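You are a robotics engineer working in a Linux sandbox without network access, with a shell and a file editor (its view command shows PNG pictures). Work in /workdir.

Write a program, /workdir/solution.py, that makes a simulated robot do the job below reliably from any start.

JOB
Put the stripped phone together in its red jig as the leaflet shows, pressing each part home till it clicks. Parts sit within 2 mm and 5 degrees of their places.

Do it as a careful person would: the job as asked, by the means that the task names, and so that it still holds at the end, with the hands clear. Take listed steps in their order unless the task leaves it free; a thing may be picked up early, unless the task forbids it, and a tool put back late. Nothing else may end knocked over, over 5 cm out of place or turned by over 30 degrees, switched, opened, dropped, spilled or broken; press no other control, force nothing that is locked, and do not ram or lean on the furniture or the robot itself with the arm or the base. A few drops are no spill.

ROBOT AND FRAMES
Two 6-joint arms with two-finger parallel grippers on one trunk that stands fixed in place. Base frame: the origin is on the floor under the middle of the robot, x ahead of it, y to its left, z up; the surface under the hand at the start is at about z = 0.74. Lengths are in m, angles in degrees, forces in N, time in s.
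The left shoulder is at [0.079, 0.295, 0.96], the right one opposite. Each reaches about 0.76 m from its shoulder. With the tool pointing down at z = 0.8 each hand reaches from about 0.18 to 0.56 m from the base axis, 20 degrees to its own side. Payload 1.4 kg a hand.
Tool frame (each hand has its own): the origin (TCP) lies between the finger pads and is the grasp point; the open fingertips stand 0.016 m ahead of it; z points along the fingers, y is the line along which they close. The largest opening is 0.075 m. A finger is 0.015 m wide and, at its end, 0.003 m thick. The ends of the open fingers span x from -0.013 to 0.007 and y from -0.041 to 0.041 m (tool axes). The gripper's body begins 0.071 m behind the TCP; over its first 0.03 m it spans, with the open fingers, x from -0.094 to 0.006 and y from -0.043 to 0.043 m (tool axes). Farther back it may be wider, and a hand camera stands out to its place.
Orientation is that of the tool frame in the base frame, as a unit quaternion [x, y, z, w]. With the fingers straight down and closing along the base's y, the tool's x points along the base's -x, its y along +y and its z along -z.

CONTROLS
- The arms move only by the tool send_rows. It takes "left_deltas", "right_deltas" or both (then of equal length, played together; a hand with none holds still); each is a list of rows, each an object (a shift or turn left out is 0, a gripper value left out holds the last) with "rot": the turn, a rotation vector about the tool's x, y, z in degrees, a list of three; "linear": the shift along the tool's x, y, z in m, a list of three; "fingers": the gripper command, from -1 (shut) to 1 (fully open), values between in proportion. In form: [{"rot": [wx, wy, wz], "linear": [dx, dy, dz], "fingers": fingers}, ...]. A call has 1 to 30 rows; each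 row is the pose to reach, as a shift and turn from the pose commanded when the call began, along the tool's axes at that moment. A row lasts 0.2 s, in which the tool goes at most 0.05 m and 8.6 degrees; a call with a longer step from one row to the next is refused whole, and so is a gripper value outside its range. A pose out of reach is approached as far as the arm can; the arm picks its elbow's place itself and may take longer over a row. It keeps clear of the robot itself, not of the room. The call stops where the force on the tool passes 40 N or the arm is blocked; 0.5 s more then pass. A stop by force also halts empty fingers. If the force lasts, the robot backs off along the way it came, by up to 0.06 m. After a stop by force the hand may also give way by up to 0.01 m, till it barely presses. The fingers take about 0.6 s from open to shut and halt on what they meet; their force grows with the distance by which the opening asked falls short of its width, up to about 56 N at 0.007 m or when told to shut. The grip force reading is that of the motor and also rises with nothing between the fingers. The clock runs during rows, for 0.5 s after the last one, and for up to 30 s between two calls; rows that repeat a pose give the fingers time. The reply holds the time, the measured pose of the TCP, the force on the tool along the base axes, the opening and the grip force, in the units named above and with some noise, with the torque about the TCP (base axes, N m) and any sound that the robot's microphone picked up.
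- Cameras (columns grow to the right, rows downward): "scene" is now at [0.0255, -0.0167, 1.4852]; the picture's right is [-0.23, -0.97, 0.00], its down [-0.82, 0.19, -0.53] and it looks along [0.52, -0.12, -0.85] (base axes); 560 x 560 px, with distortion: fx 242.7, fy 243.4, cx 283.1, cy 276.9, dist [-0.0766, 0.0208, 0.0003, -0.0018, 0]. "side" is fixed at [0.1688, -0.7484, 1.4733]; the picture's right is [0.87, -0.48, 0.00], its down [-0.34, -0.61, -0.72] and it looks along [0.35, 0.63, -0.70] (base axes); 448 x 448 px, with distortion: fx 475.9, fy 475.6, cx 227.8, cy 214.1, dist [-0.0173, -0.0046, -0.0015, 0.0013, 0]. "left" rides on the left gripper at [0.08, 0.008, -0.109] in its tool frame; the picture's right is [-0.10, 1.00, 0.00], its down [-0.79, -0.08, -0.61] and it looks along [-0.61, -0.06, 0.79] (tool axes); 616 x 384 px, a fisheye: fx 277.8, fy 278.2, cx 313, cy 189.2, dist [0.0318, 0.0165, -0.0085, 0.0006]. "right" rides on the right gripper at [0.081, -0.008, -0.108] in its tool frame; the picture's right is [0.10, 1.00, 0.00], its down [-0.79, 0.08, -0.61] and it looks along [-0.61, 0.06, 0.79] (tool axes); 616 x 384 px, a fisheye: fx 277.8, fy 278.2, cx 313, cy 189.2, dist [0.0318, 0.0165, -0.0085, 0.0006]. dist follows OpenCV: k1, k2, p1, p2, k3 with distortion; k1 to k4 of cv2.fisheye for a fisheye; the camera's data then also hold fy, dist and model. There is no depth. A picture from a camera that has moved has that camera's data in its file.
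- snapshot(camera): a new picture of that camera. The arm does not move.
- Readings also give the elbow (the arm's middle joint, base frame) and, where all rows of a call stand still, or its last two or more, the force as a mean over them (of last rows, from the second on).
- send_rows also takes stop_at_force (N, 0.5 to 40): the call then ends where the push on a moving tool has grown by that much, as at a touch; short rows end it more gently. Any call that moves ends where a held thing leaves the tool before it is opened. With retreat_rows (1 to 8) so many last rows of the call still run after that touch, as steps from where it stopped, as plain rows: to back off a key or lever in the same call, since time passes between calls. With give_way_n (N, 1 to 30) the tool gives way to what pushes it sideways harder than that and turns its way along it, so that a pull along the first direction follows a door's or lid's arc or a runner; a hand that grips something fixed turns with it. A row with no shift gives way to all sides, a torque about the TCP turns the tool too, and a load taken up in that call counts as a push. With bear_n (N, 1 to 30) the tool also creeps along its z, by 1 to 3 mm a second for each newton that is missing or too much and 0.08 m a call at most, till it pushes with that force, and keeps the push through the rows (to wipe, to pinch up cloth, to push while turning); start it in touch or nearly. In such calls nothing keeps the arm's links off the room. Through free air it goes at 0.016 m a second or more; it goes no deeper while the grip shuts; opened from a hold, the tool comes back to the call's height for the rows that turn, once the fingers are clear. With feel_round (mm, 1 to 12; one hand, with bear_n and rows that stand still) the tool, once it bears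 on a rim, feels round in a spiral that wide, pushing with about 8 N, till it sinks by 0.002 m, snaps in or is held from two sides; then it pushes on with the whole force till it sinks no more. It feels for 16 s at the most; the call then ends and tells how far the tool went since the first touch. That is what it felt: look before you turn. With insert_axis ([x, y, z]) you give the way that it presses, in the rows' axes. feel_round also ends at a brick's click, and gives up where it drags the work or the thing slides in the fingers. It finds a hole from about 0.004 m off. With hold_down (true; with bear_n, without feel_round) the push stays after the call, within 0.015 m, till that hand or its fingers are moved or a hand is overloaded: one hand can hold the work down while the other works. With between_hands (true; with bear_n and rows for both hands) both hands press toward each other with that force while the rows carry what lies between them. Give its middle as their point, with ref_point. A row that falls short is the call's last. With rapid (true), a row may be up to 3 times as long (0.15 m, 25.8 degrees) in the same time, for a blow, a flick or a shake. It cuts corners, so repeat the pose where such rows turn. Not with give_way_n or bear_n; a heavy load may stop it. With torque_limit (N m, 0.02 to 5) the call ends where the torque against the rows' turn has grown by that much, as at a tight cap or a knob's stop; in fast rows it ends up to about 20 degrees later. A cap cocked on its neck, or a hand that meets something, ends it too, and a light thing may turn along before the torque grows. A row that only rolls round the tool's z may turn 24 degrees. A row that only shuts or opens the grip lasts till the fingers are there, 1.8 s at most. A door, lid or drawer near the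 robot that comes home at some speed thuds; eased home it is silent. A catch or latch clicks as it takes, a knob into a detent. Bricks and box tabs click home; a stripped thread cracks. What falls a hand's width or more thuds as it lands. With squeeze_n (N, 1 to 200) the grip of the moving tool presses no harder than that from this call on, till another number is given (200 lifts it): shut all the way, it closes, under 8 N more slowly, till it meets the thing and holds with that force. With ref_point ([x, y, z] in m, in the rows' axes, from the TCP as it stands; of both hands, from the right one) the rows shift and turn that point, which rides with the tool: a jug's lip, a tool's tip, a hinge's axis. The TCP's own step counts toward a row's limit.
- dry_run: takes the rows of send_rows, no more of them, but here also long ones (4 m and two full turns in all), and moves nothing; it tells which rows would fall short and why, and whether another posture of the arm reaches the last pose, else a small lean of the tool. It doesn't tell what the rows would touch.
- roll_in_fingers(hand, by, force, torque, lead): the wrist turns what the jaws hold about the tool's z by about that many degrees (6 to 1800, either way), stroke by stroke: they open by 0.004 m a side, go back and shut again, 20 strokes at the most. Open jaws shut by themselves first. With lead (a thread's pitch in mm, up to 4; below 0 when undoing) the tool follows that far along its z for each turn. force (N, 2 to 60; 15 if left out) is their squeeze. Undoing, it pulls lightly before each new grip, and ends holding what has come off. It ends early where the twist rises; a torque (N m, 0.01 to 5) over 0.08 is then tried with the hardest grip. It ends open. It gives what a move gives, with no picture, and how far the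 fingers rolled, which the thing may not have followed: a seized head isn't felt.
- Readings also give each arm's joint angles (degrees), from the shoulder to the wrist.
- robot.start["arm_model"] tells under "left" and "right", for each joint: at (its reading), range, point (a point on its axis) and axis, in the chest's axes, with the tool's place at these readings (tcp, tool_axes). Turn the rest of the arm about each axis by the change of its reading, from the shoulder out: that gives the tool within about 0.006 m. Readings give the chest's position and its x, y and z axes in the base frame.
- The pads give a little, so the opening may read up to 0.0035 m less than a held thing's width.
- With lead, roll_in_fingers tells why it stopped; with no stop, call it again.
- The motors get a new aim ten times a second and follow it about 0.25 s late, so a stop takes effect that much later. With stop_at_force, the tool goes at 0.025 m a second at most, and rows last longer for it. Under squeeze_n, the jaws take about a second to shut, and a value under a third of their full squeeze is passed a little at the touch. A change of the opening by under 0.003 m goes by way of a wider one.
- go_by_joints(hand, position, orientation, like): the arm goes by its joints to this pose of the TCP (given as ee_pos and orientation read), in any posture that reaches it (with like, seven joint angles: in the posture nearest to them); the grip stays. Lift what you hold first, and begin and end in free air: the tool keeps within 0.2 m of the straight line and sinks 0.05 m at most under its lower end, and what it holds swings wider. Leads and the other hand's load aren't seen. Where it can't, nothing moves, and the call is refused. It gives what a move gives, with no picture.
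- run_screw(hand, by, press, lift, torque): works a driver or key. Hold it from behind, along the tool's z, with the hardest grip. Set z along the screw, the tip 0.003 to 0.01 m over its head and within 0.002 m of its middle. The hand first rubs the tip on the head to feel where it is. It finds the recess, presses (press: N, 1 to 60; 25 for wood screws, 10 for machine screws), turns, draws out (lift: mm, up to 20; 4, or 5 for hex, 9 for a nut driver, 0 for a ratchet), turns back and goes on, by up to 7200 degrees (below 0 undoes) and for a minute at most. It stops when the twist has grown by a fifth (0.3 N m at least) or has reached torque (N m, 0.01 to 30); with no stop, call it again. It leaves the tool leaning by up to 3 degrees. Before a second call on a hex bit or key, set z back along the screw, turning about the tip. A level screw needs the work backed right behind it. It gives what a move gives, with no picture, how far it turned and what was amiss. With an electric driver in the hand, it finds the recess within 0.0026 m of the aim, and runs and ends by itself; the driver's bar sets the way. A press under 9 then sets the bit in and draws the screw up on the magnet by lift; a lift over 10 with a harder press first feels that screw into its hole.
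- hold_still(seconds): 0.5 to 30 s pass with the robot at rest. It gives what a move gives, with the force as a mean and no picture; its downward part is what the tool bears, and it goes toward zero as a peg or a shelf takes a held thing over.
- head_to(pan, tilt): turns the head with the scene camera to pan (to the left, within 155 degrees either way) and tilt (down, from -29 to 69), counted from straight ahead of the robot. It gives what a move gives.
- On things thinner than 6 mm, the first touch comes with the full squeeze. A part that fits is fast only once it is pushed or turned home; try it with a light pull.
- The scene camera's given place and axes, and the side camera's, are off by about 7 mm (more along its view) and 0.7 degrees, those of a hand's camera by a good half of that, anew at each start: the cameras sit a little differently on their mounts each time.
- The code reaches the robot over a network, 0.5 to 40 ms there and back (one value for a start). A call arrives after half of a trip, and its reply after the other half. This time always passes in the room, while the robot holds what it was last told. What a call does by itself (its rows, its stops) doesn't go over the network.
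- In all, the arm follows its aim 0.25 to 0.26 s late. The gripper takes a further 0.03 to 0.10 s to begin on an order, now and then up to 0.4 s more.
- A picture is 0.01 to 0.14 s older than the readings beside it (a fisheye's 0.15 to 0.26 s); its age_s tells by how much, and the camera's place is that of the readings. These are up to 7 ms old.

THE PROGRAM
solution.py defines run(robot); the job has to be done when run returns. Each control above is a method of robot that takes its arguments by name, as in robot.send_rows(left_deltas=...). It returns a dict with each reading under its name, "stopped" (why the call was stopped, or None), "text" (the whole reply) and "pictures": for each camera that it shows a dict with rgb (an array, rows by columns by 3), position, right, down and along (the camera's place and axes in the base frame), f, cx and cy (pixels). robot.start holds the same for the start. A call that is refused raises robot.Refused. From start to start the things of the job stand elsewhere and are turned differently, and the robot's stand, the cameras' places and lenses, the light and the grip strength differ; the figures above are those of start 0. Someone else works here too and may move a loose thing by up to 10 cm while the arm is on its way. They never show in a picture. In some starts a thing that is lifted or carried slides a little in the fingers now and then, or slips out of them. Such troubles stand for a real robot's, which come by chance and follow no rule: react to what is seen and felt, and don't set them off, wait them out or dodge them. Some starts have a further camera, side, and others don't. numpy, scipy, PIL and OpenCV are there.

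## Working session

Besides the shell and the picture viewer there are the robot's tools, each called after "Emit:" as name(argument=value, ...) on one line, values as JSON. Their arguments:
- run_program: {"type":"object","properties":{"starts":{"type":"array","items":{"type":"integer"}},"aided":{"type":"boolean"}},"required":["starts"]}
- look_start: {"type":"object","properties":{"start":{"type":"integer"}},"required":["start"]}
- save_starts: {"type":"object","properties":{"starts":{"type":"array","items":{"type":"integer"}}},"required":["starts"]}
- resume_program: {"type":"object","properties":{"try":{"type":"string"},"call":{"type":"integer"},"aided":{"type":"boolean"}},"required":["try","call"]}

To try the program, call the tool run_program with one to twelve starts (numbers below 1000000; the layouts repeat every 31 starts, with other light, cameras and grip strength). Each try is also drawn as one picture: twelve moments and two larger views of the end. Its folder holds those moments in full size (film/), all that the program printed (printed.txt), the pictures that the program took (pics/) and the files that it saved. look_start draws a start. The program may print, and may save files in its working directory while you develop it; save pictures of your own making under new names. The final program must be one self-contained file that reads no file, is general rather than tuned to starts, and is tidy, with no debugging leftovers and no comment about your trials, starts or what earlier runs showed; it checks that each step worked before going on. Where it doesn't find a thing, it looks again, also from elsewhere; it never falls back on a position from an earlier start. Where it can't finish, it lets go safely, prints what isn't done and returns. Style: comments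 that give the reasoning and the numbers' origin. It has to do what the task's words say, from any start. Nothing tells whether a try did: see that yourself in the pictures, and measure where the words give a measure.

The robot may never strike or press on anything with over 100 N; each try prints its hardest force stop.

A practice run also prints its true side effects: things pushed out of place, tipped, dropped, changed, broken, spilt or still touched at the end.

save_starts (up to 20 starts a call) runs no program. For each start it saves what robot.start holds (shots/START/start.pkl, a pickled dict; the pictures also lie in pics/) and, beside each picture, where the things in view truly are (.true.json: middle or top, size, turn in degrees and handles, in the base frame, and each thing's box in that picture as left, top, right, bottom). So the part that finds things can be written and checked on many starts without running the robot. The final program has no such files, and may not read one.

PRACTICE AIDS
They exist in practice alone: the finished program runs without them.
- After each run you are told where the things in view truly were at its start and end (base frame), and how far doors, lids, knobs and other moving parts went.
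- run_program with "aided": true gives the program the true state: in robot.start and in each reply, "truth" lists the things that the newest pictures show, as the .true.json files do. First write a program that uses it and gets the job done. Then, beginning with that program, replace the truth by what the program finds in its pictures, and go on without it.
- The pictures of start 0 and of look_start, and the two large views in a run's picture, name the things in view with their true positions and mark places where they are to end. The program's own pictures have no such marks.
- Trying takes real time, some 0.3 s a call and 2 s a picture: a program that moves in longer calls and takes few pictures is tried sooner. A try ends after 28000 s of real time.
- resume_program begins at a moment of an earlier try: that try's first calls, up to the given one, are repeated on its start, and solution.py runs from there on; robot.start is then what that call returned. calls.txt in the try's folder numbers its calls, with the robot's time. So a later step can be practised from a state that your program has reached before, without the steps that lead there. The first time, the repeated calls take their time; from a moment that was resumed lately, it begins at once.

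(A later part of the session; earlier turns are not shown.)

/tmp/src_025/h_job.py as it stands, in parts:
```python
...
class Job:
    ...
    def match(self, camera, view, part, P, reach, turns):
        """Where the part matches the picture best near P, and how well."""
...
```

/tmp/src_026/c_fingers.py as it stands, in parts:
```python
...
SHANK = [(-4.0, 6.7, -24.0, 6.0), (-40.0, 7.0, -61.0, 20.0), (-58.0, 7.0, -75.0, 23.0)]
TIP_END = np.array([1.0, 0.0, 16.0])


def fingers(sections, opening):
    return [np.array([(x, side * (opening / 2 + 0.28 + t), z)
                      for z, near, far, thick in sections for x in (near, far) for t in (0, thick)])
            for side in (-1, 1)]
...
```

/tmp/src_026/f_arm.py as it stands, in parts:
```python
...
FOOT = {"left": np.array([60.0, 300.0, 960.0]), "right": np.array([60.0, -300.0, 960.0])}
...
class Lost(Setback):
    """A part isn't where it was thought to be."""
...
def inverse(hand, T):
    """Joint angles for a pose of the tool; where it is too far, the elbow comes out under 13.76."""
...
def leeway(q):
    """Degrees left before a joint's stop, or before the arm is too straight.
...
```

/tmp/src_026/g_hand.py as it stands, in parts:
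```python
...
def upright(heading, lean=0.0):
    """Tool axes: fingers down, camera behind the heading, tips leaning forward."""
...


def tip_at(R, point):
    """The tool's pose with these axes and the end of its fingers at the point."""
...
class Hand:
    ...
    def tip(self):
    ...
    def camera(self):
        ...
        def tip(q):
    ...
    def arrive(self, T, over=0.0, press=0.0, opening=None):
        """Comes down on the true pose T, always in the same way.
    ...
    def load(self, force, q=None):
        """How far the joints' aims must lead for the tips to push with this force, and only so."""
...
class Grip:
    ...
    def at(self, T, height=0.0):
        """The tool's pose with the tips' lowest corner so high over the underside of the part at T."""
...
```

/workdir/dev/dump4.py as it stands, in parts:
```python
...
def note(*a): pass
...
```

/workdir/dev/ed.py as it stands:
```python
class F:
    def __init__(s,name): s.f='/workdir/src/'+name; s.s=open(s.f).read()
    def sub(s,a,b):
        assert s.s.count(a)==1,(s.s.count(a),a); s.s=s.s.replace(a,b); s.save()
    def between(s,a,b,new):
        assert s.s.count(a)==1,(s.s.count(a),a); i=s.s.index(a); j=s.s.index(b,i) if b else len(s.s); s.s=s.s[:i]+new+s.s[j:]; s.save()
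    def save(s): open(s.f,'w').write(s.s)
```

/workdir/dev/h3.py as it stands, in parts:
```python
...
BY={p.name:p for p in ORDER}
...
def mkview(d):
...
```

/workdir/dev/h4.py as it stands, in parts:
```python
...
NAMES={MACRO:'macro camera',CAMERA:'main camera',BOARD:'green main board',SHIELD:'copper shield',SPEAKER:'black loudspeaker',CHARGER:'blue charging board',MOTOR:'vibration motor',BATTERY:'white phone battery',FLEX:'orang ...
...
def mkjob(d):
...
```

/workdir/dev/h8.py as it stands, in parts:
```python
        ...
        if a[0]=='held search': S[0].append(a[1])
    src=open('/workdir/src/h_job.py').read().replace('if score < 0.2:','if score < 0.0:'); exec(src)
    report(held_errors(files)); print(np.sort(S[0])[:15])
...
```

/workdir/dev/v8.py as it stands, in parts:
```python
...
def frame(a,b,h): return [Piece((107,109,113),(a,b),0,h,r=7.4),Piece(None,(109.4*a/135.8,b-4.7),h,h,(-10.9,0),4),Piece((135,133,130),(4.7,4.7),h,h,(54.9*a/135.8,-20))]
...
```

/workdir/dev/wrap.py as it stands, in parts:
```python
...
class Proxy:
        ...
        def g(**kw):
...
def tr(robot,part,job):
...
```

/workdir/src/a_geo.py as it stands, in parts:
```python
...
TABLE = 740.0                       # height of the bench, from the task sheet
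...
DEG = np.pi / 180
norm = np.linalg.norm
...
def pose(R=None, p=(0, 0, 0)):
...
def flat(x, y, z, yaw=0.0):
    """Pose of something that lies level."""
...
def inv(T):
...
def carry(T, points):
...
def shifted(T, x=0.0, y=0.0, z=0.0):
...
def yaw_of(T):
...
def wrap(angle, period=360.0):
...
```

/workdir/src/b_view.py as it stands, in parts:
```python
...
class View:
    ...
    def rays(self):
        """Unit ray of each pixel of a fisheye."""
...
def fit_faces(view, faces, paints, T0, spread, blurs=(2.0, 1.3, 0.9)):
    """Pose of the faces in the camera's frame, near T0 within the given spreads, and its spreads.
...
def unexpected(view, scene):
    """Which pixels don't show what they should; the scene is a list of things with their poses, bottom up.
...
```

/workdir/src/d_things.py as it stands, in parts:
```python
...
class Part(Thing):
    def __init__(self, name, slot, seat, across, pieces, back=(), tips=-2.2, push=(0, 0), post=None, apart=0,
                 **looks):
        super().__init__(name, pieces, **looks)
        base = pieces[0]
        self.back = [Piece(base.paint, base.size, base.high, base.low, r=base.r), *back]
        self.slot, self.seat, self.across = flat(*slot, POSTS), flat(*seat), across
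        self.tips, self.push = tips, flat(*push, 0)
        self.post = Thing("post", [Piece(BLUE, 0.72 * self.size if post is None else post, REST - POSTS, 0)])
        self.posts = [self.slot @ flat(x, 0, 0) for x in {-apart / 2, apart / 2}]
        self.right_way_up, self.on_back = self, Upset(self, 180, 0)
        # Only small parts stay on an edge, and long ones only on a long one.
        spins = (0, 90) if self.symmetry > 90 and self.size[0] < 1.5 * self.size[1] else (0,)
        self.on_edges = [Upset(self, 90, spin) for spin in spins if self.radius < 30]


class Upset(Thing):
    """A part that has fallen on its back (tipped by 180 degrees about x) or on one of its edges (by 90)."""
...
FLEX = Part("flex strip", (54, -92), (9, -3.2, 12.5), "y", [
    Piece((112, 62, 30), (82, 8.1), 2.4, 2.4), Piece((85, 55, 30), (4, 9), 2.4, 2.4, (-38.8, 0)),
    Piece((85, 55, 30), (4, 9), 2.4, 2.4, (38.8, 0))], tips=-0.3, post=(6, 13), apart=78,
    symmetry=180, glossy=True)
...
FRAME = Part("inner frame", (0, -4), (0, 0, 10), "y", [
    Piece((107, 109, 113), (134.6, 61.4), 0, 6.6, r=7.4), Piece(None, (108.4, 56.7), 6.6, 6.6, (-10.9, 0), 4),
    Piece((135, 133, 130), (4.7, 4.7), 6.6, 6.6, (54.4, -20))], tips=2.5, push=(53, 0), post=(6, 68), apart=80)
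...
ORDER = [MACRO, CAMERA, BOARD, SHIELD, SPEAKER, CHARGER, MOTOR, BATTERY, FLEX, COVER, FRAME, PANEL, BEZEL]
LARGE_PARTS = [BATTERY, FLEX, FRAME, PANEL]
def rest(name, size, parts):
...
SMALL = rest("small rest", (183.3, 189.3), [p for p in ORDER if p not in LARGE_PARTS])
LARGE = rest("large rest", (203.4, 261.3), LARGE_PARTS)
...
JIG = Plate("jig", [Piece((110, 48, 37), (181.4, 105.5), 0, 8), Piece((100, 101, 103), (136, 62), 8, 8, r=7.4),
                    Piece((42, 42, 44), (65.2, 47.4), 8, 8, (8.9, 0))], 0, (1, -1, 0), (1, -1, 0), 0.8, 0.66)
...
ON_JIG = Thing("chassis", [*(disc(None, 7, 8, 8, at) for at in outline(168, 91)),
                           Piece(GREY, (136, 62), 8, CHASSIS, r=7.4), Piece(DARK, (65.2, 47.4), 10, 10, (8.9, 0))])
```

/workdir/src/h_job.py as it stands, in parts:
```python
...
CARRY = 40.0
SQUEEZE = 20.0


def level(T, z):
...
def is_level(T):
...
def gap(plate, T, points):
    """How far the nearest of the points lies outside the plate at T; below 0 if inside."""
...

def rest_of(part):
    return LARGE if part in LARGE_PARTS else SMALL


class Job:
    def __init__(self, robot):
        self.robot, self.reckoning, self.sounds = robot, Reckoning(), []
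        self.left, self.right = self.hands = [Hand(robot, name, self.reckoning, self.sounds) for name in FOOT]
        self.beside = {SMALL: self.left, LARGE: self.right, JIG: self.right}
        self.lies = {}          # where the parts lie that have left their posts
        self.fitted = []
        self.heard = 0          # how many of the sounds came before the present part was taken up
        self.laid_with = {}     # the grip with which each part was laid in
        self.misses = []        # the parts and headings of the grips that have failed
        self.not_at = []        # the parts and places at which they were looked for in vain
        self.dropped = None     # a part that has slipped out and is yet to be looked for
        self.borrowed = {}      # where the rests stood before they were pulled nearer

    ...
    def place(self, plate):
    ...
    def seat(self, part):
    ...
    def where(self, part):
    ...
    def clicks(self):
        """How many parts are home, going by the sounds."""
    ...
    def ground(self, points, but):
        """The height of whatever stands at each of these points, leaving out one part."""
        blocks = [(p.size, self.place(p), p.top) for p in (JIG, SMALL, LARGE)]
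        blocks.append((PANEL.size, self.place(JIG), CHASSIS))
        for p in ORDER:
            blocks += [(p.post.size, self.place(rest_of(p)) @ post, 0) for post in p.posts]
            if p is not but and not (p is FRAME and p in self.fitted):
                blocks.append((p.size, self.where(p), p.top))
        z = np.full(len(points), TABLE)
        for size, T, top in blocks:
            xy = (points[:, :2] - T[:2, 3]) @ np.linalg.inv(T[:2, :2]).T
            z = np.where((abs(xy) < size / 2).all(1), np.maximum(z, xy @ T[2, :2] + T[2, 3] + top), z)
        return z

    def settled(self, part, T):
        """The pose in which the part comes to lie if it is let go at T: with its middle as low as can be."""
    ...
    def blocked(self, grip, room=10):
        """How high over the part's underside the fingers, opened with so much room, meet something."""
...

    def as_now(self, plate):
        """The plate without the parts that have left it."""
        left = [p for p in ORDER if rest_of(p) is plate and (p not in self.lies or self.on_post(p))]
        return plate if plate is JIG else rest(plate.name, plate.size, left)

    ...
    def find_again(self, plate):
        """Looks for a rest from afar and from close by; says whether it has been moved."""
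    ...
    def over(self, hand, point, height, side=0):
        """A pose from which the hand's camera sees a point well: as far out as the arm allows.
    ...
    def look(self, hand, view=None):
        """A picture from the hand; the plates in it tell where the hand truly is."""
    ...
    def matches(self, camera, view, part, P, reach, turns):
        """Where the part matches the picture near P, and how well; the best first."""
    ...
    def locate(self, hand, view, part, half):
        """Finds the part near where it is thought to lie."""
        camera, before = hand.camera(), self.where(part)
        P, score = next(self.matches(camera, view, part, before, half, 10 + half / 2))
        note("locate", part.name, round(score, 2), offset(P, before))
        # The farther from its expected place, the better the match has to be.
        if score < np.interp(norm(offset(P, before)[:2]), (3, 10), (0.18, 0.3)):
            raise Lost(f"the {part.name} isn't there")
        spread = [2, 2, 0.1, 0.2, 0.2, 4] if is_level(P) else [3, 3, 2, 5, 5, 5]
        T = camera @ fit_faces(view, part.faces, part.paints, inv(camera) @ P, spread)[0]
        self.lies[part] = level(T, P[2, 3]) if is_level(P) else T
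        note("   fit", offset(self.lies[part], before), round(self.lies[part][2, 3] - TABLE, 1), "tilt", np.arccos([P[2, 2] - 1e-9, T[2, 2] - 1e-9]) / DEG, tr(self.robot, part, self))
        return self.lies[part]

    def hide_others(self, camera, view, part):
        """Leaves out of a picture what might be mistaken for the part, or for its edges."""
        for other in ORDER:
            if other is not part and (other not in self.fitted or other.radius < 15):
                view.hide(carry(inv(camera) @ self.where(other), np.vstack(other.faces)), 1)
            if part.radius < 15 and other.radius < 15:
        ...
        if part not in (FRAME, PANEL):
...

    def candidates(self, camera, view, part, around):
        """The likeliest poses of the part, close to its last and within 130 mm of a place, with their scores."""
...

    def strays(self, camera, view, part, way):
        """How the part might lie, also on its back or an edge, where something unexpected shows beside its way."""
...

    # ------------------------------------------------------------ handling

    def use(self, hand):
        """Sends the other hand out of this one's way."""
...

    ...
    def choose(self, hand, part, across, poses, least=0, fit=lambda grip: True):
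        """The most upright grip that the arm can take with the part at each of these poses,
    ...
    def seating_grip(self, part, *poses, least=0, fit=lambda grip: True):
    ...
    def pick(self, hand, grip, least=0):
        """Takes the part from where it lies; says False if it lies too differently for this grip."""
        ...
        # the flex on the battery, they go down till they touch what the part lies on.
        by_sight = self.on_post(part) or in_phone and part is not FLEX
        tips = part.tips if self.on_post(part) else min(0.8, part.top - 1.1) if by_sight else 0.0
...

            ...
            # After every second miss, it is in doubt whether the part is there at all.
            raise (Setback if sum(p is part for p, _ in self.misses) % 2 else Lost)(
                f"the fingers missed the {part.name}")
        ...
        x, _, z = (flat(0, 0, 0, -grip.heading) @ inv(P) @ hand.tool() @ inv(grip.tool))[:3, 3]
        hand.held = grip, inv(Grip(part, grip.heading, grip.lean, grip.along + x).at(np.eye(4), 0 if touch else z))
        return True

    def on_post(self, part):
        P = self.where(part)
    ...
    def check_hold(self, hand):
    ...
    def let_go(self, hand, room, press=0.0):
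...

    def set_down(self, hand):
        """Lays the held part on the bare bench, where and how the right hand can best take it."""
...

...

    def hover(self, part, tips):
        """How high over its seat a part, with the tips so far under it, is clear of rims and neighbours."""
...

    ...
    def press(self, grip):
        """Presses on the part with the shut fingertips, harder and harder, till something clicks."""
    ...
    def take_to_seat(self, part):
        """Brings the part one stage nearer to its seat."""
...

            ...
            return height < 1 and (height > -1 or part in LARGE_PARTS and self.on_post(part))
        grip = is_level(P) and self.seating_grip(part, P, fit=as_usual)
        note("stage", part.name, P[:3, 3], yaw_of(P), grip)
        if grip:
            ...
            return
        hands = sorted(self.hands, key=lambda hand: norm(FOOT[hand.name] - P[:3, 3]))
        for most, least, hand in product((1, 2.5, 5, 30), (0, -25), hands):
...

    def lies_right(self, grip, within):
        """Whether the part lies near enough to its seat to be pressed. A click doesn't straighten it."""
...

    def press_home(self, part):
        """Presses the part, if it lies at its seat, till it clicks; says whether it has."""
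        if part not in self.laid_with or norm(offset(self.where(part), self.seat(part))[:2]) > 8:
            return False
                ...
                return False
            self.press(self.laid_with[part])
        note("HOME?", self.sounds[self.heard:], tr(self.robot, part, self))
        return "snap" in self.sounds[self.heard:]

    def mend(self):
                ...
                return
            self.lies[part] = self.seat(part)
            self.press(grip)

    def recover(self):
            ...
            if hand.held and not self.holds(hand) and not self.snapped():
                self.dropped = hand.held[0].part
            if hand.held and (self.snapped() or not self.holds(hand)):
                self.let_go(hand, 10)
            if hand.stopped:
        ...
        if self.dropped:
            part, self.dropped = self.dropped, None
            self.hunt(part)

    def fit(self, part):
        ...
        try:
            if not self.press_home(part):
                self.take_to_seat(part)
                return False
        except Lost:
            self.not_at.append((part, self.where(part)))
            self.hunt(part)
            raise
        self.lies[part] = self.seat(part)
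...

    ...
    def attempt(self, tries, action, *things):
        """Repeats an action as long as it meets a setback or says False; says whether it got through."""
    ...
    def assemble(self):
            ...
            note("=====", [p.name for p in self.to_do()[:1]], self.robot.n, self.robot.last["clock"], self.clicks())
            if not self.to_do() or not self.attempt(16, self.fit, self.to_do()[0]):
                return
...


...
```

```bash
cd /workdir; cat > /tmp/edit1.py <<'E'
exec(open('/workdir/dev/ed.py').read())
f=F('c_fingers.py')
f.sub('''TIP_END = np.array([1.0, 0.0, 16.0])
''','''TIP_END = np.array([1.0, 0.0, 16.0])
# What comes lowest when the hand leans far: the fingers' flanks, the body (from the task sheet),
# and the camera, which is allowed 28 mm all round.
BULK = np.array([(x, y, z) for y in range(-45, 46, 5)
                 for x, z in ((-40, -20), (-61, -40), (-75, -58), (-94, -71), (-94, -101), (108, -95), (108, -120))])
''')
f=F('h_job.py')
f.sub('''SQUEEZE = 20.0
''','''SQUEEZE = 20.0
BACKWARD, FORWARD = -38, 66
''')
f.sub('''def rest_of(part):
    return LARGE if part in LARGE_PARTS else SMALL
''','''def rest_of(part):
    return LARGE if part in LARGE_PARTS else SMALL


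def faces_up(grip, lean):
    """How far the top of an upset part points upward once the hand has taken on this lean."""
    return (upright(0, lean) @ (inv(grip.tool) @ grip.part.attitude)[:3, :3])[2, 2]
''')
f.sub('''        self.fitted = []
''','''        self.shape = {}         # whether they lie right way up, on their backs or on an edge
        self.fitted = []
''')
f.sub('''        self.dropped = None     # a part that has slipped out and is yet to be looked for
''','''        self.dropped = None     # a part that has fallen and is yet to be looked for
        self.trail = []         # where the present part has been, or seemed to be, since it was last taken up
        self.silent = {}        # how often each part has been pressed in vain since it last fell
''')
f.sub("if p is not but and not (p is FRAME","if p != but and not (p is FRAME")
f.sub('''    def as_now(self, plate):''','''    def too_low(self, T, part):
        """By how much the bulk of a far leaning hand at T comes too low."""
        points = carry(T, BULK)
        return (self.ground(points, part) - points[:, 2]).max() + 3

    def as_now(self, plate):''')
f.sub('''        T = camera @ fit_faces(view, part.faces, part.paints, inv(camera) @ P, spread)[0]
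''','''        T = P if part.upset else camera @ fit_faces(view, part.faces, part.paints, inv(camera) @ P, spread)[0]
''')
f.sub("if other is not part and (other not in","if other != part and (other not in")
f.between("    def candidates(self","    # ------------------------------------------------------------ handling",'''    def strays(self, camera, view, part):
        """How the part might lie, also on its back or an edge, where something unexpected shows beside its trail."""
        scene = [(JIG, self.place(JIG)), (ON_JIG, self.place(JIG))]
        scene += [(rest(p.name, p.size, []), self.place(p)) for p in (SMALL, LARGE)]
        scene += [(p.post, self.place(rest_of(p)) @ post) for p in ORDER for post in p.posts]
        scene += [(p, self.where(p)) for p in ORDER if p != part]
        odd = unexpected(view, [(thing, inv(camera) @ T) for thing, T in scene])
        count, blobs = cv2.connectedComponents(cv2.dilate(odd, np.ones((3, 3))))
        found = []
        for blob in ((blobs == k) & (odd > 0) for k in range(1, count)):
            ray = camera[:3, :3] @ view.rays()[blob].mean(0)
            spot = camera[:3, 3] + ray * (TABLE + 8 - camera[2, 3]) / min(ray[2], -0.1)
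            if blob.sum() > 15 and norm(self.trail - spot[:2], axis=1).min() < 60:
                found.append((blob, flat(*spot)))
        for blob, spot in sorted(found, key=lambda pair: -pair[0].sum())[:3]:
            rated = []
            for shape in (part, *part.upsets):
                for P, score in islice(self.matches(camera, view, shape, self.settled(shape, spot),
                                                    4 + 0.7 * part.radius, 180), 2):
                    cover = view.cover(carry(inv(camera) @ P, np.vstack(shape.faces))) * view.free > 0
                    # A true match mostly shares over half of its pixels with the patch, a false one hardly any.
                    rated.append((shape, P, score * min(3 * np.sum(cover & blob) / np.sum(cover | blob), 1.4)))
            note("stray", blob.sum(), [("U" if not s.upset else "E" if s.on_edge else "B") + "%.2f" % v for s, _, v in rated])
            # A plain back fits many things, so it must fit far better than the top does.
            yield max(rated, key=lambda match: match[2] * (0.55 if match[0].upset else 1))

    def candidates(self, camera, view, part, around):
        """The likeliest shapes and poses of the part, beside its trail or within 130 mm of a place, with scores."""
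        yield part, *next(self.matches(camera, view, part, self.where(part), 15, 25))
        yield from self.strays(camera, view, part)
        self.hide_others(camera, view, part)
        for P, _ in islice(self.matches(camera, view, part, around, 130, 180), 4):
            yield part, *next(self.matches(camera, view, part, P, 6, 18))

    def hunt(self, part):
        """Looks for a part that has fallen, or been moved with or without its rest."""
        if self.on_post(part) and self.find_again(rest_of(part)):
            self.lies.pop(part, None)
            return
        self.trail.append(self.where(part)[:2, 3])
        best, most = (part, self.where(part)), 0.2
        # Beyond the rests stand other people's things, so the hands look there from this side.
        low, high = (300, self.place(LARGE)[1, 3] - 90, 0), (600, self.place(SMALL)[1, 3] + 90, np.inf)
        for k, (along, x, y) in enumerate(((1, 0, 0), (0.6, 60, 0), (0.3, -70, 0), (1, 0, 120), (1, 0, -120),
                                           (1, -70, 140), (1, -70, -140))):
            around = flat(*self.trail[int(along * (len(self.trail) - 1))] + (x, y), TABLE + 6)
            hand = min(self.hands, key=lambda hand: norm(FOOT[hand.name] - around[:3, 3]))
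            self.use(hand)
            hand.arrive(self.over(hand, np.clip(around[:3, 3], low, high), 70, (-1) ** k), 60, opening=75)
            view = self.look(hand)
            for shape, P, score in self.candidates(hand.camera(), view, part, around):
                # It mostly lies close to its trail, seldom over 110 mm away or where it wasn't before.
                score *= np.interp(norm(self.trail - P[:2, 3], axis=1).min(), (15, 40, 110, 220), (1.15, 1, 1, 0.75))
                score *= 0.6 ** any(p is shape and norm((P - T)[:2, 3]) < 6 for p, T in self.not_at)
                note("hunt", "U" if not shape.upset else "E" if shape.on_edge else "B", P[:3, 3], round(yaw_of(P)), round(np.arccos(P[2, 2] - 1e-9) / DEG), score, tr(self.robot, part, self))
                if score > most:
                    best, most = (shape, P), score
            # The part itself mostly scores over 0.5, other things seldom over 0.45.
            if most > 0.62 - 0.04 * k + 0.2 * best[0].upset:
                break
        self.shape[part], self.lies[part] = best

''')
f.sub("sum(p is part for p, _ in self.misses)","sum(p == part for p, _ in self.misses)")
f.sub("by_sight = self.on_post(part) or in_phone and part is not FLEX","by_sight = self.on_post(part) or in_phone and part != FLEX")
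f.sub('''.at(np.eye(4), 0 if touch else z))
        return True
''','''.at(np.eye(4), 0 if touch else z))
        self.trail = []
        return True
''')
f.between("    def set_down(self","    def hover(self",'''    def free_spot(self, part, *uses):
        """The best pose for a part on the bare bench; each use is a hand and its pose in the part's frame."""
        nearest = -75 if uses[0][0] is self.left else -200    # the left arm must stay clear of the right
        others = [(p, self.place(p)) for p in (JIG, SMALL, LARGE)]
        others += [(p, P) for p, P in self.lies.items() if p != part and p not in self.fitted]

        def worth(T):
            clear = min(gap(p, P, T[:3, 3]) for p, P in others) - part.radius
            room = min(leeway(inverse(hand.name, T @ tool)) for hand, tool in uses)
            last = T @ uses[-1][1]
            if part.upset and room > 0:
                room -= max(self.too_low(last, part), 0)
            return (min(clear, 45) + 2 * min(room, 20) - 0.05 * abs(wrap(yaw_of(last) - 180))
                    - 0.03 * norm(T[:3, 3] - self.place(JIG)[:3, 3]))
        spot = max((flat(x, y, TABLE, yaw) for x in (310, 340, 370) for y in range(nearest, 101, 25)
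                    for yaw in range(-180, 180, 15)), key=worth)
        note("spot", spot[:2, 3], yaw_of(spot), worth(spot))
        return spot

    def set_down(self, hand):
        """Lays the held part on the bare bench, where and how the right hand can best take it."""
        grip, held = hand.held
        second = Grip(grip.part, 0, BACKWARD) if grip.part.upset else self.seating_grip(grip.part)
        spot = self.free_spot(grip.part, (hand, inv(held)), (self.right, second.tool))
        low = min(0.0, carry(inv(held), TIP_END)[2])
        hand.arrive(shifted(spot, z=-low) @ inv(held), CARRY, press=2)
        self.check_hold(hand)
        self.let_go(hand, 14, press=1)

    def tip_over(self, hand, lean):
        """Leans the hand till the top of an upset part points upward, and lets it topple onto the bare bench."""
        part = hand.held[0].part
        tool = tip_at(upright(0, lean), (0, 0, max(part.radius + 3, 50 * (lean > 0))))
        T = self.free_spot(part, (hand, tool)) @ tool
        hand.arrive(shifted(T, z=max(self.too_low(T, part), 0)), 70)
        self.check_hold(hand)
        note("tip over", lean, faces_up(hand.held[0], lean), hand.tip(), hand.force, tr(self.robot, part, self))
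        self.let_go(hand, 14)
        self.dropped = part

''')
f.sub('''        grip = is_level(P) and self.seating_grip(part, P, fit=as_usual)
''','''        grip = is_level(P) and not part.upset and self.seating_grip(part, P, fit=as_usual)
''')
f.between('''        hands = sorted(self.hands, key=lambda hand: norm(FOOT[hand.name] - P[:3, 3]))''','    def lies_right','''        hand, grip, least = self.turning_grip(part, P) or self.any_grip(part, P)
        note("relay", hand.name, grip)
        if self.pick(hand, grip, least):
            lean = max(BACKWARD, FORWARD, key=lambda lean: faces_up(grip, lean))
            if part.upset and faces_up(grip, lean) > 0.1:
                self.tip_over(hand, lean)
            else:
                self.set_down(hand)

    def turning_grip(self, part, P):
        """A grip that leans so far back that an upset part can be turned past its edge; None if there is no room."""
        for grip in (Grip(part, heading, BACKWARD) for heading in (0, 180, 90, -90) if part.upset):
            if (grip.width < 65 and faces_up(grip, FORWARD) > 0.1 and self.blocked(grip) < 1
                    and self.too_low(grip.at(P), part) < 0 and leeway(inverse("right", grip.at(P))) > 5):
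                return self.right, grip, 0

    def any_grip(self, part, P):
        """A hand and a grip with which the part can be taken at all, and the least leeway that they have."""
        hands = sorted(self.hands, key=lambda hand: norm(FOOT[hand.name] - P[:3, 3]))
        across = "x" if part.on_edge else "y" if part.size[0] > 70 else "xy"
        for most, least, hand in product((1, 2.5, 5, 30), (0, -25), hands):
            grip = self.choose(hand, part, across, [P], least, lambda grip: self.blocked(grip) < most)
            if grip:
                return hand, grip, least
        raise Lost(f"the {part.name} is out of reach")

''')
f.sub('''        if part not in self.laid_with or norm(''','''        if part.upset or part not in self.laid_with or norm(''')
f.sub('''            self.press(self.laid_with[part])
''','''            self.press(self.laid_with[part])
            if part in self.silent and first:
                self.silent[part] += 1
''')
f.sub('''                self.dropped = hand.held[0].part
''','''                self.dropped = hand.held[0].part
                self.trail = list(np.linspace(self.where(self.dropped)[:2, 3], hand.tip()[:2], 30))
''')
f.sub('''            part, self.dropped = self.dropped, None
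            self.hunt(part)
''','''            part, self.dropped = self.dropped.right_way_up, None
            self.shape[part], self.silent[part] = part, 0
            self.hunt(part)
''')
f.sub('''        try:
            if not self.press_home(part):
                self.take_to_seat(part)
                return False
        except Lost:
            self.not_at.append((part, self.where(part)))
''','''        shape = self.shape.get(part, part)
        try:
            if not self.press_home(shape):
                # Some parts look the same from both sides. One that has fallen and won't click is on its back.
                if self.silent.get(part, 0) >= 2 and not shape.upset:
                    shape = self.shape[part] = part.on_back
                self.take_to_seat(shape)
                return False
        except Lost:
            self.not_at.append((shape, self.where(part)))
''')
f.sub('''        self.lies[part] = self.seat(part)
        self.fitted = [''','''        self.lies[part] = self.seat(part)
        self.silent.pop(part, None)
        self.fitted = [''')
f.sub("self.attempt(16, self.fit","self.attempt(30, self.fit")
f=F('d_things.py')
f.sub('''        # Only small parts stay on an edge, and long ones only on a long one.
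        spins = (0, 90) if self.symmetry > 90 and self.size[0] < 1.5 * self.size[1] else (0,)
        self.on_edges = [Upset(self, 90, spin) for spin in spins if self.radius < 30]
''','''        # A short fall upsets only the small parts, and long ones stay only on a long edge.
        spins = (0, 90) if self.symmetry > 90 and self.size[0] < 1.5 * self.size[1] else (0,)
        self.upsets = [self.on_back] + [Upset(self, 90, spin) for spin in spins] if self.radius < 30 else []
''')
E
python3 /tmp/edit1.py; grep -n " is part\| is not part\| is grip.part\|is not grip.part\| is FLEX\| is FRAME\| is PANEL" src/*.py; grep -n "snapped\b" src/h_job.py | head -20
```

```text
src/h_job.py:82:            if p != but and not (p is FRAME and p in self.fitted):
src/h_job.py:721:        self.fitted = [p for p in ORDER if p is part or p in self.fitted]
73:    def snapped(self):
483:            if self.snapped():
497:                if self.snapped() or near(0.65 + 0.05 * k):
659:            if self.snapped():
691:            if hand.held and not self.holds(hand) and not self.snapped():
694:            if hand.held and (self.snapped() or not self.holds(hand)):
```

```bash
cd /workdir; python3 - <<'E'
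exec(open('/workdir/dev/ed.py').read())
f=F('h_job.py')
f.sub('''        self.lies[part] = self.seat(part)
        self.silent.pop(part, None)
''','''        self.lies[part], self.trail = self.seat(part), []
        self.silent.pop(part, None)
''')
E
cat > dev/e11.py <<'E'
def main(robot):
    rng=np.random.default_rng(int(abs(robot.start['left_ee_pos'][0]*1e5+robot.start['right_ee_pos'][1]*1e7)))
    job=Job(robot)
    def stage1(part):
        hand,grip,least=job.any_grip(part,job.where(part))
        if not job.pick(hand,grip,least): return False
        held=hand.held[1]
        spot=job.free_spot(part.on_back,(hand,inv(held)),(job.right,Grip(part,0,BACKWARD).tool))
        hand.arrive(shifted(spot,z=-min(0.0,carry(inv(held),TIP_END)[2]))@inv(held),CARRY,press=2)
        job.check_hold(hand); job.let_go(hand,14,press=1)
    def stage2(part):
        hand=job.right; P=job.where(part)
        grip=next((g for g in (Grip(part,h,BACKWARD) for h in (0,180,90,-90)) if leeway(inverse('right',g.at(P)))>5 and job.too_low(g.at(P),part)<0),None)
        if not grip: return True
        if not job.pick(hand,grip): return False
        a,b=(job.place(SMALL)@part.slot)[:2,3],job.seat(part)[:2,3]
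        for k in range(3000):
            xy=a+rng.uniform(.3,1)*(b-a)+rng.normal(0,5+k/30,2); lean=rng.uniform(60,76)
            T=tip_at(upright(rng.uniform(-180,180),lean),(*xy,TABLE+45)); T=shifted(T,z=max(0,job.too_low(T,part)))
            if leeway(inverse('right',T))>6 and carry(T,TIP_END)[2]<TABLE+62: break
        hand.arrive(T,75); job.check_hold(hand); job.let_go(hand,14); job.dropped=part
        job.trail=list(np.linspace(xy+rng.normal(0,40,2),xy,30))
        note('UPSET',part.name,xy,round(lean),hand.tip(),hand.force)
    if not job.attempt(3,job.survey): return
    for part in PARTS:
        job.heard=len(job.sounds)
        note('=====',[part.name],robot.n,robot.last['clock'],job.clicks())
        done=part.radius<30 and rng.random()<SHARE and job.attempt(2,stage1,part) and job.attempt(2,stage2,part)
        n=robot.n
        ok=job.attempt(24,job.fit,part)
        note('RESULT',part.name,done,ok,robot.n-n,tr(robot,part,job))
        if not ok:
            builtins.print('FAILED',part.name); job.sounds.append('snap'); job.fitted.append(part); job.laid_with.pop(part,None); job.dropped=None; job.trail=[]
    job.attempt(3,job.leave)
PARTS=ORDER[:7]; SHARE=0.8
def print(*a): note('>>',*a)
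E
sh dev/mk.sh e11; export OMP_NUM_THREADS=1 OPENBLAS_NUM_THREADS=1; cat > dev/u13.py <<'E'
exec(open('/workdir/dev/h4.py').read())
def nm(sh): return 'E' if sh.on_edge else 'B' if sh.upset else 'U'
half=int(sys.argv[1])
for n,C in enumerate(pickle.load(open('/workdir/ds3/first.pk','rb'))):
    if n%2!=half: continue
    way=list(np.linspace(C['a'][:2],C['b'][:2],30))
    d=C['views'][0]; p=d['p']=BY[d['part']]; t=d['truth'][NAMES[p]]; c=1e3*np.array(t['centre'])
    job=mkjob(d); job.trail=way; job.lies[p]=job.settled(p,flat(*C['b'])); v=mkview(d); cam=d['camera']; t0=time.time()
    R=[(sc*np.interp(norm(way-P[:2,3],axis=1).min(),(15,40,110,220),(1.15,1,1,.75)),nm(sh),norm(P[:2,3]-c[:2])) for sh,P,sc in job.candidates(cam,v,p,flat(*C['b'][:2],TABLE+6))]
    T=max([r for r in R if r[2]<max(7,p.radius/2)],default=(0,'-',0)); Fa=max([r for r in R if r[2]>=max(7,p.radius/2)],default=(0,'-',0))
    ok=T[0]>Fa[0] and T[1]==('U' if t['tilt']<60 else 'E' if t['tilt']<120 else 'B')
    if not ok or T[0]<Fa[0]+.15: print(d['run'][2:3]+'_'+d['run'][9:],p.name,int(t['tilt']),'true %.2f %s'%T[:2],'false %.2f %s %.0f'%Fa,'' if ok else 'BAD','%.0fs'%(time.time()-t0),flush=True)
print('n',n+1)
E
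(python3 dev/u13.py 0 > /tmp/o0 2>&1 & python3 dev/u13.py 1 > /tmp/o1 2>&1; wait); cat /tmp/o0 /tmp/o1
```

```text
2_3 lens bezel 90 true 0.83 U false 0.32 E 161 BAD 12s
5_2 back panel 19 true 0.29 U false 0.38 U 143 BAD 20s
5_24 inner frame 7 true 0.57 U false 0.45 U 47  24s
5_25 loudspeaker 0 true 0.34 U false 0.21 U 24  16s
5_28 main camera 170 true 1.21 E false 0.15 U 62 BAD 4s
5_4 charging board 163 true 0.14 B false 0.23 U 130 BAD 12s
6_37 charging board 90 true 0.00 - false 0.48 E 8 BAD 11s
n 74
5_0 flex strip 180 true 0.49 U false 0.29 U 84 BAD 14s
5_14 board cover 6 true 0.35 U false 0.23 U 19  36s
5_2 macro camera 0 true 0.00 - false 0.22 U 12 BAD 2s
5_25 copper shield 0 true 0.07 U false 0.04 U 112  8s
5_28 macro camera 0 true 0.42 B false 0.08 U 36 BAD 5s
6_45 copper shield 180 true 1.13 U false 0.14 U 10 BAD 7s
n 74
```

Emit:
run_program(starts=[2,14,33,45], aided=true)

```text
start 2: the program ran to its end; ended at 921 s after 349 calls; force stops 0; side effects: none; picture: runs/027_start2/film.png
truly, at the start (base frame, m): main camera middle [0.49, 0.05, 0.755], turned -57.0 degrees; macro camera middle [0.524, -0.002, 0.755], turned -57.0 degrees; green main board middle [0.502, 0.132, 0.755], turned -57.0 degrees; copper shield middle [0.623, 0.061, 0.754], turned -57.0 degrees; vibration motor middle [0.457, 0.102, 0.755], turned -57.0 degrees; blue charging board middle [0.569, 0.027, 0.754], turned -57.0 degrees; black loudspeaker middle [0.556, 0.166, 0.755], turned -57.0 degrees; white phone battery middle [0.434, -0.4, 0.755], turned -111.0 degrees; orange flex strip middle [0.395, -0.499, 0.754], turned -111.0 degrees; black board cover middle [0.588, 0.113, 0.756], turned -57.0 degrees; silver inner frame middle [0.497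, -0.481, 0.756], turned -111.0 degrees; grey back panel middle [0.586, -0.515, 0.754], turned -111.0 degrees; twin lens bezel middle [0.536, 0.079, 0.754], turned -57.0 degrees; small parts rest middle [0.543, 0.084, 0.746], turned -57.0 degrees; large parts rest middle [0.501, -0.482, 0.746], turned -111.0 degrees; orange plug middle [0.429, 0.473, 0.745], turned -90.0 degrees
truly, at the end (base frame, m): main camera middle [0.51, -0.134, 0.753], turned -91.0 degrees; macro camera middle [0.51, -0.15, 0.753], turned 89.0 degrees; green main board middle [0.536, -0.145, 0.752], turned -90.0 degrees; copper shield middle [0.54, -0.139, 0.754], turned -90.0 degrees; vibration motor middle [0.507, -0.244, 0.752], turned -92.0 degrees; blue charging board middle [0.524, -0.244, 0.752], turned -90.0 degrees; black loudspeaker middle [0.545, -0.244, 0.753], turned -90.0 degrees; white phone battery middle [0.434, -0.4, 0.755], turned -111.0 degrees; orange flex strip middle [0.395, -0.499, 0.754], turned -111.0 degrees; black board cover middle [0.528, 0.137, 0.756], turned -67.0 degrees; silver inner frame middle [0.497, -0.481, 0.756], turned -111.0 degrees; grey back panel middle [0.586, -0.515, 0.754], turned -111.0 degrees; twin lens bezel middle [0.47, 0.113, 0.754], turned -67.0 degrees; orange plug middle [0.429, 0.473, 0.745], turned -90.0 degrees; bare chassis middle [0.528, -0.19, 0.75], turned -90.0 degrees; large parts rest middle [0.501, -0.482, 0.746], turned -111.0 degrees

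start 14: the program ran to its end; ended at 2198 s after 532 calls; force stops 0; side effects: none; picture: runs/027_start14/film.png
truly, at the start (base frame, m): main camera middle [0.446, 0.053, 0.755], turned -74.0 degrees; green main board middle [0.481, 0.127, 0.755], turned -74.0 degrees; copper shield middle [0.576, 0.025, 0.754], turned -74.0 degrees; vibration motor middle [0.429, 0.113, 0.755], turned -74.0 degrees; blue charging board middle [0.514, 0.008, 0.754], turned -74.0 degrees; black loudspeaker middle [0.543, 0.144, 0.755], turned -74.0 degrees; white phone battery middle [0.519, -0.308, 0.755], turned -116.0 degrees; orange flex strip middle [0.471, -0.403, 0.754], turned -116.0 degrees; black board cover middle [0.557, 0.084, 0.756], turned -74.0 degrees; silver inner frame middle [0.574, -0.394, 0.756], turned -116.0 degrees; grey back panel middle [0.66, -0.437, 0.754], turned -116.0 degrees; twin lens bezel middle [0.498, 0.068, 0.754], turned -74.0 degrees; bare chassis middle [0.578, -0.14, 0.75], turned -90.0 degrees; small parts rest middle [0.505, 0.07, 0.746], turned -74.0 degrees; large parts rest middle [0.578, -0.396, 0.746], turned -116.0 degrees
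truly, at the end (base frame, m): main camera middle [0.56, -0.084, 0.753], turned -90.0 degrees; green main board middle [0.586, -0.095, 0.752], turned -90.0 degrees; copper shield middle [0.588, -0.046, 0.748], turned -137.0 degrees; vibration motor middle [0.557, -0.194, 0.752], turned -88.0 degrees; blue charging board middle [0.574, -0.194, 0.752], turned -89.0 degrees; black loudspeaker middle [0.595, -0.194, 0.753], turned -91.0 degrees; white phone battery middle [0.519, -0.308, 0.755], turned -116.0 degrees; orange flex strip middle [0.471, -0.403, 0.754], turned -116.0 degrees; black board cover middle [0.557, 0.086, 0.756], turned -74.0 degrees; silver inner frame middle [0.574, -0.394, 0.756], turned -116.0 degrees; grey back panel middle [0.66, -0.437, 0.754], turned -116.0 degrees; twin lens bezel middle [0.497, 0.069, 0.754], turned -74.0 degrees; orange plug middle [0.479, 0.523, 0.745], turned -90.0 degrees; large parts rest middle [0.578, -0.396, 0.746], turned -116.0 degrees; bare chassis middle [0.578, -0.14, 0.75], turned -90.0 degrees; small parts rest middle [0.505, 0.071, 0.746], turned -74.0 degrees
FAILED copper shield

start 33: the program ran to its end; ended at 1517 s after 555 calls; force stops 0; side effects: none; picture: runs/027_start33/film.png
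truly, at the start (base frame, m): green main board middle [0.502, 0.131, 0.755], turned -57.0 degrees; copper shield middle [0.623, 0.061, 0.754], turned -57.0 degrees; vibration motor middle [0.457, 0.102, 0.755], turned -57.0 degrees; blue charging board middle [0.569, 0.027, 0.754], turned -57.0 degrees; black loudspeaker middle [0.556, 0.166, 0.755], turned -57.0 degrees; white phone battery middle [0.433, -0.4, 0.755], turned -111.0 degrees; orange flex strip middle [0.395, -0.499, 0.754], turned -111.0 degrees; black board cover middle [0.588, 0.113, 0.756], turned -57.0 degrees; silver inner frame middle [0.497, -0.481, 0.756], turned -111.0 degrees; grey back panel middle [0.586, -0.515, 0.754], turned -111.0 degrees; twin lens bezel middle [0.536, 0.079, 0.754], turned -57.0 degrees; bare chassis middle [0.528, -0.19, 0.75], turned -90.0 degrees; small parts rest middle [0.543, 0.083, 0.746], turned -57.0 degrees; orange plug middle [0.429, 0.473, 0.745], turned -90.0 degrees
truly, at the end (base frame, m): main camera middle [0.51, -0.134, 0.753], turned -90.0 degrees; macro camera middle [0.51, -0.15, 0.753], turned -90.0 degrees; green main board middle [0.536, -0.145, 0.752], turned -90.0 degrees; copper shield middle [0.54, -0.139, 0.754], turned -90.0 degrees; vibration motor middle [0.507, -0.244, 0.752], turned -93.0 degrees; blue charging board middle [0.524, -0.244, 0.752], turned -90.0 degrees; black loudspeaker middle [0.383, -0.187, 0.742], turned 92.0 degrees; white phone battery middle [0.433, -0.4, 0.755], turned -111.0 degrees; orange flex strip middle [0.395, -0.499, 0.754], turned -111.0 degrees; black board cover middle [0.587, 0.112, 0.756], turned -58.0 degrees; silver inner frame middle [0.497, -0.481, 0.756], turned -111.0 degrees;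 grey back panel middle [0.586, -0.515, 0.754], turned -111.0 degrees; twin lens bezel middle [0.535, 0.079, 0.754], turned -58.0 degrees; orange plug middle [0.429, 0.473, 0.745], turned -90.0 degrees; bare chassis middle [0.528, -0.19, 0.75], turned -90.0 degrees; large parts rest middle [0.5, -0.482, 0.746], turned -111.0 degrees
solution.py:332: RuntimeWarning: divide by zero encountered in divide
  shade = np.clip(both / full, 0.45, 1.4)
solution.py:333: RuntimeWarning: divide by zero encountered in divide
  misfit = (correlate(power, weight) / full - 2 * shade * both / full) / shade ** 2 + 1
solution.py:333: RuntimeWarning: invalid value encountered in subtract
  misfit = (correlate(power, weight) / full - 2 * shade * both / full) / shade ** 2 + 1
FAILED loudspeaker

start 45: the program ran to its end; ended at 6386 s after 1611 calls; force stops 0; side effects: none; picture: runs/027_start45/film.png
truly, at the start (base frame, m): main camera middle [0.446, 0.053, 0.755], turned -74.0 degrees; green main board middle [0.481, 0.127, 0.755], turned -74.0 degrees; copper shield middle [0.576, 0.025, 0.754], turned -74.0 degrees; vibration motor middle [0.429, 0.113, 0.755], turned -74.0 degrees; blue charging board middle [0.514, 0.008, 0.754], turned -74.0 degrees; black loudspeaker middle [0.543, 0.144, 0.755], turned -74.0 degrees; white phone battery middle [0.519, -0.308, 0.755], turned -116.0 degrees; orange flex strip middle [0.471, -0.403, 0.754], turned -116.0 degrees; black board cover middle [0.557, 0.084, 0.756], turned -74.0 degrees; silver inner frame middle [0.574, -0.394, 0.756], turned -116.0 degrees; grey back panel middle [0.66, -0.437, 0.754], turned -116.0 degrees; twin lens bezel middle [0.498, 0.068, 0.754], turned -74.0 degrees; small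 parts rest middle [0.505, 0.07, 0.746], turned -74.0 degrees; large parts rest middle [0.578, -0.396, 0.746], turned -116.0 degrees; orange plug middle [0.479, 0.523, 0.745], turned -90.0 degrees
truly, at the end (base frame, m): main camera middle [0.56, -0.084, 0.753], turned 0.0 degrees; macro camera middle [0.308, 0.146, 0.744], turned -72.0 degrees; green main board middle [0.586, -0.095, 0.752], turned -90.0 degrees; copper shield middle [0.59, -0.089, 0.754], turned -90.0 degrees; vibration motor middle [0.562, -0.255, 0.745], turned -55.0 degrees; blue charging board middle [0.574, -0.194, 0.752], turned -89.0 degrees; black loudspeaker middle [0.562, -0.173, 0.753], turned 178.0 degrees; white phone battery middle [0.519, -0.306, 0.755], turned -118.0 degrees; orange flex strip middle [0.471, -0.403, 0.754], turned -116.0 degrees; black board cover middle [0.557, 0.085, 0.756], turned -74.0 degrees; silver inner frame middle [0.574, -0.394, 0.756], turned -116.0 degrees; grey back panel middle [0.66, -0.437, 0.754], turned -116.0 degrees; twin lens bezel middle [0.497, 0.068, 0.754], turned -74.0 degrees; orange plug middle [0.479, 0.523, 0.745], turned -90.0 degrees; large parts rest middle [0.578, -0.396, 0.746], turned -116.0 degrees; bare chassis middle [0.578, -0.14, 0.75], turned -90.0 degrees
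FAILED loudspeaker
FAILED vibration motor
```

```bash
cd /workdir; for s in 2 14 33 45; do echo == $s; grep -h "RESULT\|real time" runs/027_start$s/notes.txt | sed 's/  */ /g' | cut -c1-130; done; cat > dev/ups.sh <<'E'
# ups.sh run part from to : compact view of the upset handling
awk -v p="$2" '/=====/{on=index($0,p)} on' runs/$1/notes.txt | grep -v "held search\|^ *look\|miss\|in hand\|^ *press\|touch\|opened\|stray\| fit \|spot" | awk '/^ *hunt/{ if(!h||$0+0>=0){n=split($0,a,"]"); split(a[2],b," "); if(b[3]+0>best){best=b[3]+0; line=$0}; h++}; next} {if(h){print h"x" line; h=0; best=0}; print}' | sed -e 's/  */ /g' -e 's/\([0-9]\.[0-9][0-9]\)[0-9]*/\1/g' -e 's/\([0-9][0-9][0-9]\)\.[0-9]*/\1/g' -e 's/the commanded pose.*//' | sed -n "${3:-1},${4:-50}p" | cut -c1-140
E
sh dev/ups.sh 027_start45 loudsp 1 45
```

```text
== 2
 RESULT macro camera True True 33 TRUTH [ -0.1 -0.2 179. ] tilt 0 z [10. 15.]
 RESULT main camera False True 28 TRUTH [-0.1 -0.2 -1. ] tilt 0 z [10. 15.]
 RESULT main board False True 28 TRUTH [-0.2 0.1 0. ] tilt 0 z [10. 14.]
 RESULT copper shield False True 31 TRUTH [-0.4 0.3 0. ] tilt 0 z [13. 15.]
 RESULT loudspeaker False True 27 TRUTH [0.1 0.4 0. ] tilt 0 z [10. 15.]
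 RESULT charging board False True 45 TRUTH [ 0.3 -0.4 0. ] tilt 0 z [10. 13.]
 RESULT vibration motor False True 26 TRUTH [ 0.2 -0.7 -2. ] tilt 0 z [10. 14.]
 real time 923 {'go_by_joints': (4, 3), 'snapshot': (61, 101), 'send_rows': (284, 663)} clock 921.4
== 14
 RESULT macro camera True True 30 TRUTH [-0.1 -0.2 1. ] tilt 0 z [10. 15.]
 RESULT main camera False True 28 TRUTH [-0.1 -0.2 0. ] tilt 0 z [10. 15.]
 RESULT main board True True 25 TRUTH [-0.2 0.1 0. ] tilt 0 z [10. 14.]
 RESULT copper shield True False 194 TRUTH [-43.4 -1.7 -47. ] tilt 148 z [ 0. 16.]
 RESULT loudspeaker False True 34 TRUTH [ 0.1 0.4 -1. ] tilt 0 z [10. 15.]
 RESULT charging board True True 46 TRUTH [ 0.3 -0.4 1. ] tilt 0 z [10. 13.]
 RESULT vibration motor True True 54 TRUTH [ 0.2 -0.7 2. ] tilt 0 z [10. 14.]
 real time 2385 {'go_by_joints': (2, 2), 'snapshot': (137, 227), 'send_rows': (393, 1415)} clock 2198.0
== 33
 RESULT macro camera False True 36 TRUTH [-0.1 -0.2 0. ] tilt 0 z [10. 15.]
 RESULT main camera False True 19 TRUTH [-0.1 -0.2 0. ] tilt 0 z [10. 15.]
 RESULT main board False True 29 TRUTH [-0.2 0.1 0. ] tilt 0 z [10. 14.]
 RESULT copper shield False True 18 TRUTH [-0.4 0.3 0. ] tilt 0 z [13. 15.]
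 RESULT loudspeaker True False 226 TRUTH [ -0.9 -1.6 179. ] tilt 179 z [14. 19.]
 RESULT charging board False True 22 TRUTH [ 0.3 -0.4 0. ] tilt 0 z [10. 13.]
 RESULT vibration motor False True 20 TRUTH [ 0.2 -0.7 -3. ] tilt 0 z [10. 14.]
 real time 1522 {'go_by_joints': (2, 3), 'snapshot': (109, 178), 'send_rows': (444, 1122)} clock 1516.9
== 45
 RESULT macro camera False True 27 TRUTH [-0.1 -0.2 0. ] tilt 0 z [10. 15.]
 RESULT main camera True True 37 TRUTH [-0.1 -0.2 90. ] tilt 0 z [10. 15.]
 RESULT main board True True 39 TRUTH [-0.2 0.1 0. ] tilt 0 z [10. 14.]
 RESULT copper shield True True 186 TRUTH [-0.4 0.3 0. ] tilt 0 z [13. 15.]
 RESULT loudspeaker True False 532 TRUTH [ -14.9 -22.6 -104. ] tilt 175 z [10. 17.]
 RESULT charging board True True 214 TRUTH [ 0.3 -0.4 1. ] tilt 0 z [10. 13.]
 RESULT vibration motor True False 420 TRUTH abs [ 562. -255.] yaw -55.0 tilt 90 z [ 0. 11.]
 real time 6970 {'go_by_joints': (8, 6), 'snapshot': (383, 647), 'send_rows': (1220, 4343)} clock 6386.1
 ===== ['loudspeaker'] 382 1071 4
 [383 send_rows] ['stops so far: 1']
 [384 send_rows] ['stops so far: 1']
 locate loudspeaker 0.68 [-0. -0. 0.]
 [386 send_rows] ['stops so far: 1']
 [387 send_rows] ['stops so far: 1']
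 [388 send_rows] ['stops so far: 1']
 [389 send_rows] ['stops so far: 1']
 closed 17.0 16.8 [ 1.15 -1.28 -0.53 -0.05 0.07 -0.02]
 [390 send_rows] ['stops so far: 1']
 [391 send_rows] ['stops so far: 1']
 [392 send_rows] ['stops so far: 1']
 [393 send_rows] ['stops so far: 1']
 [394 send_rows] ['stops so far: 1']
 [395 send_rows] ['stops so far: 1']
 locate loudspeaker 0.73 [-4.5 4. -0. ]
 [397 send_rows] ['stops so far: 1']
 [398 send_rows] ['stops so far: 1']
 closed 16.40 20.5 [ 0.48 1.3 -1.14 -0.21 0.08 0.55]
 [399 send_rows] ['stops so far: 1']
 [400 send_rows] ['stops so far: 1']
 [401 send_rows] ['stops so far: 1']
 [402 send_rows] ['stops so far: 1']
 UPSET loudspeaker [ 593 -135] 65 [ 592 -135 789] [0.4 0.2 1. ]
 [403 send_rows] ['stops so far: 1']
 [404 send_rows] ['stops so far: 1']
8x hunt B [ 590 -138 752 ] -7 0 0.47 TRUTH [ -5.9 -12.6 0. ] tilt 88 z [10. 30.]
 [406 send_rows] ['stops so far: 1']
 [407 send_rows] ['stops so far: 1']
8x hunt U [ 605 -138 752 ] -3 0 0.35 TRUTH [ -5.9 -12.6 0. ] tilt 88 z [10. 30.]
 [409 send_rows] ['stops so far: 1']
 [410 send_rows] ['stops so far: 1']
8x hunt B [ 590 -139 752 ] -7 0 0.51 TRUTH [ -5.9 -12.6 0. ] tilt 88 z [10. 30.]
 [412 send_rows] ['stops so far: 1']
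 [413 send_rows] ['stops so far: 1']
6x hunt B [ 589 -136 752 ] -7 0 0.72 TRUTH [ -5.9 -12.6 0. ] tilt 88 z [10. 30.]
 stage loudspeaker [ 589 -136 752 ] -6.92 False
 relay right Grip(-90, -38, 0.0)
 [415 send_rows] ['stops so far: 1']
 locate loudspeaker 0.37 [ 2.03 -1.01 0. ]
 [417 send_rows] ['stops so far: 1']
 [418 send_rows] ['stops so far: 1']
 [419 send_rows] ['stops so far: 1']
 [420 send_rows] ['stops so far: 1']
 [421 send_rows] ['stops so far: 1']
```

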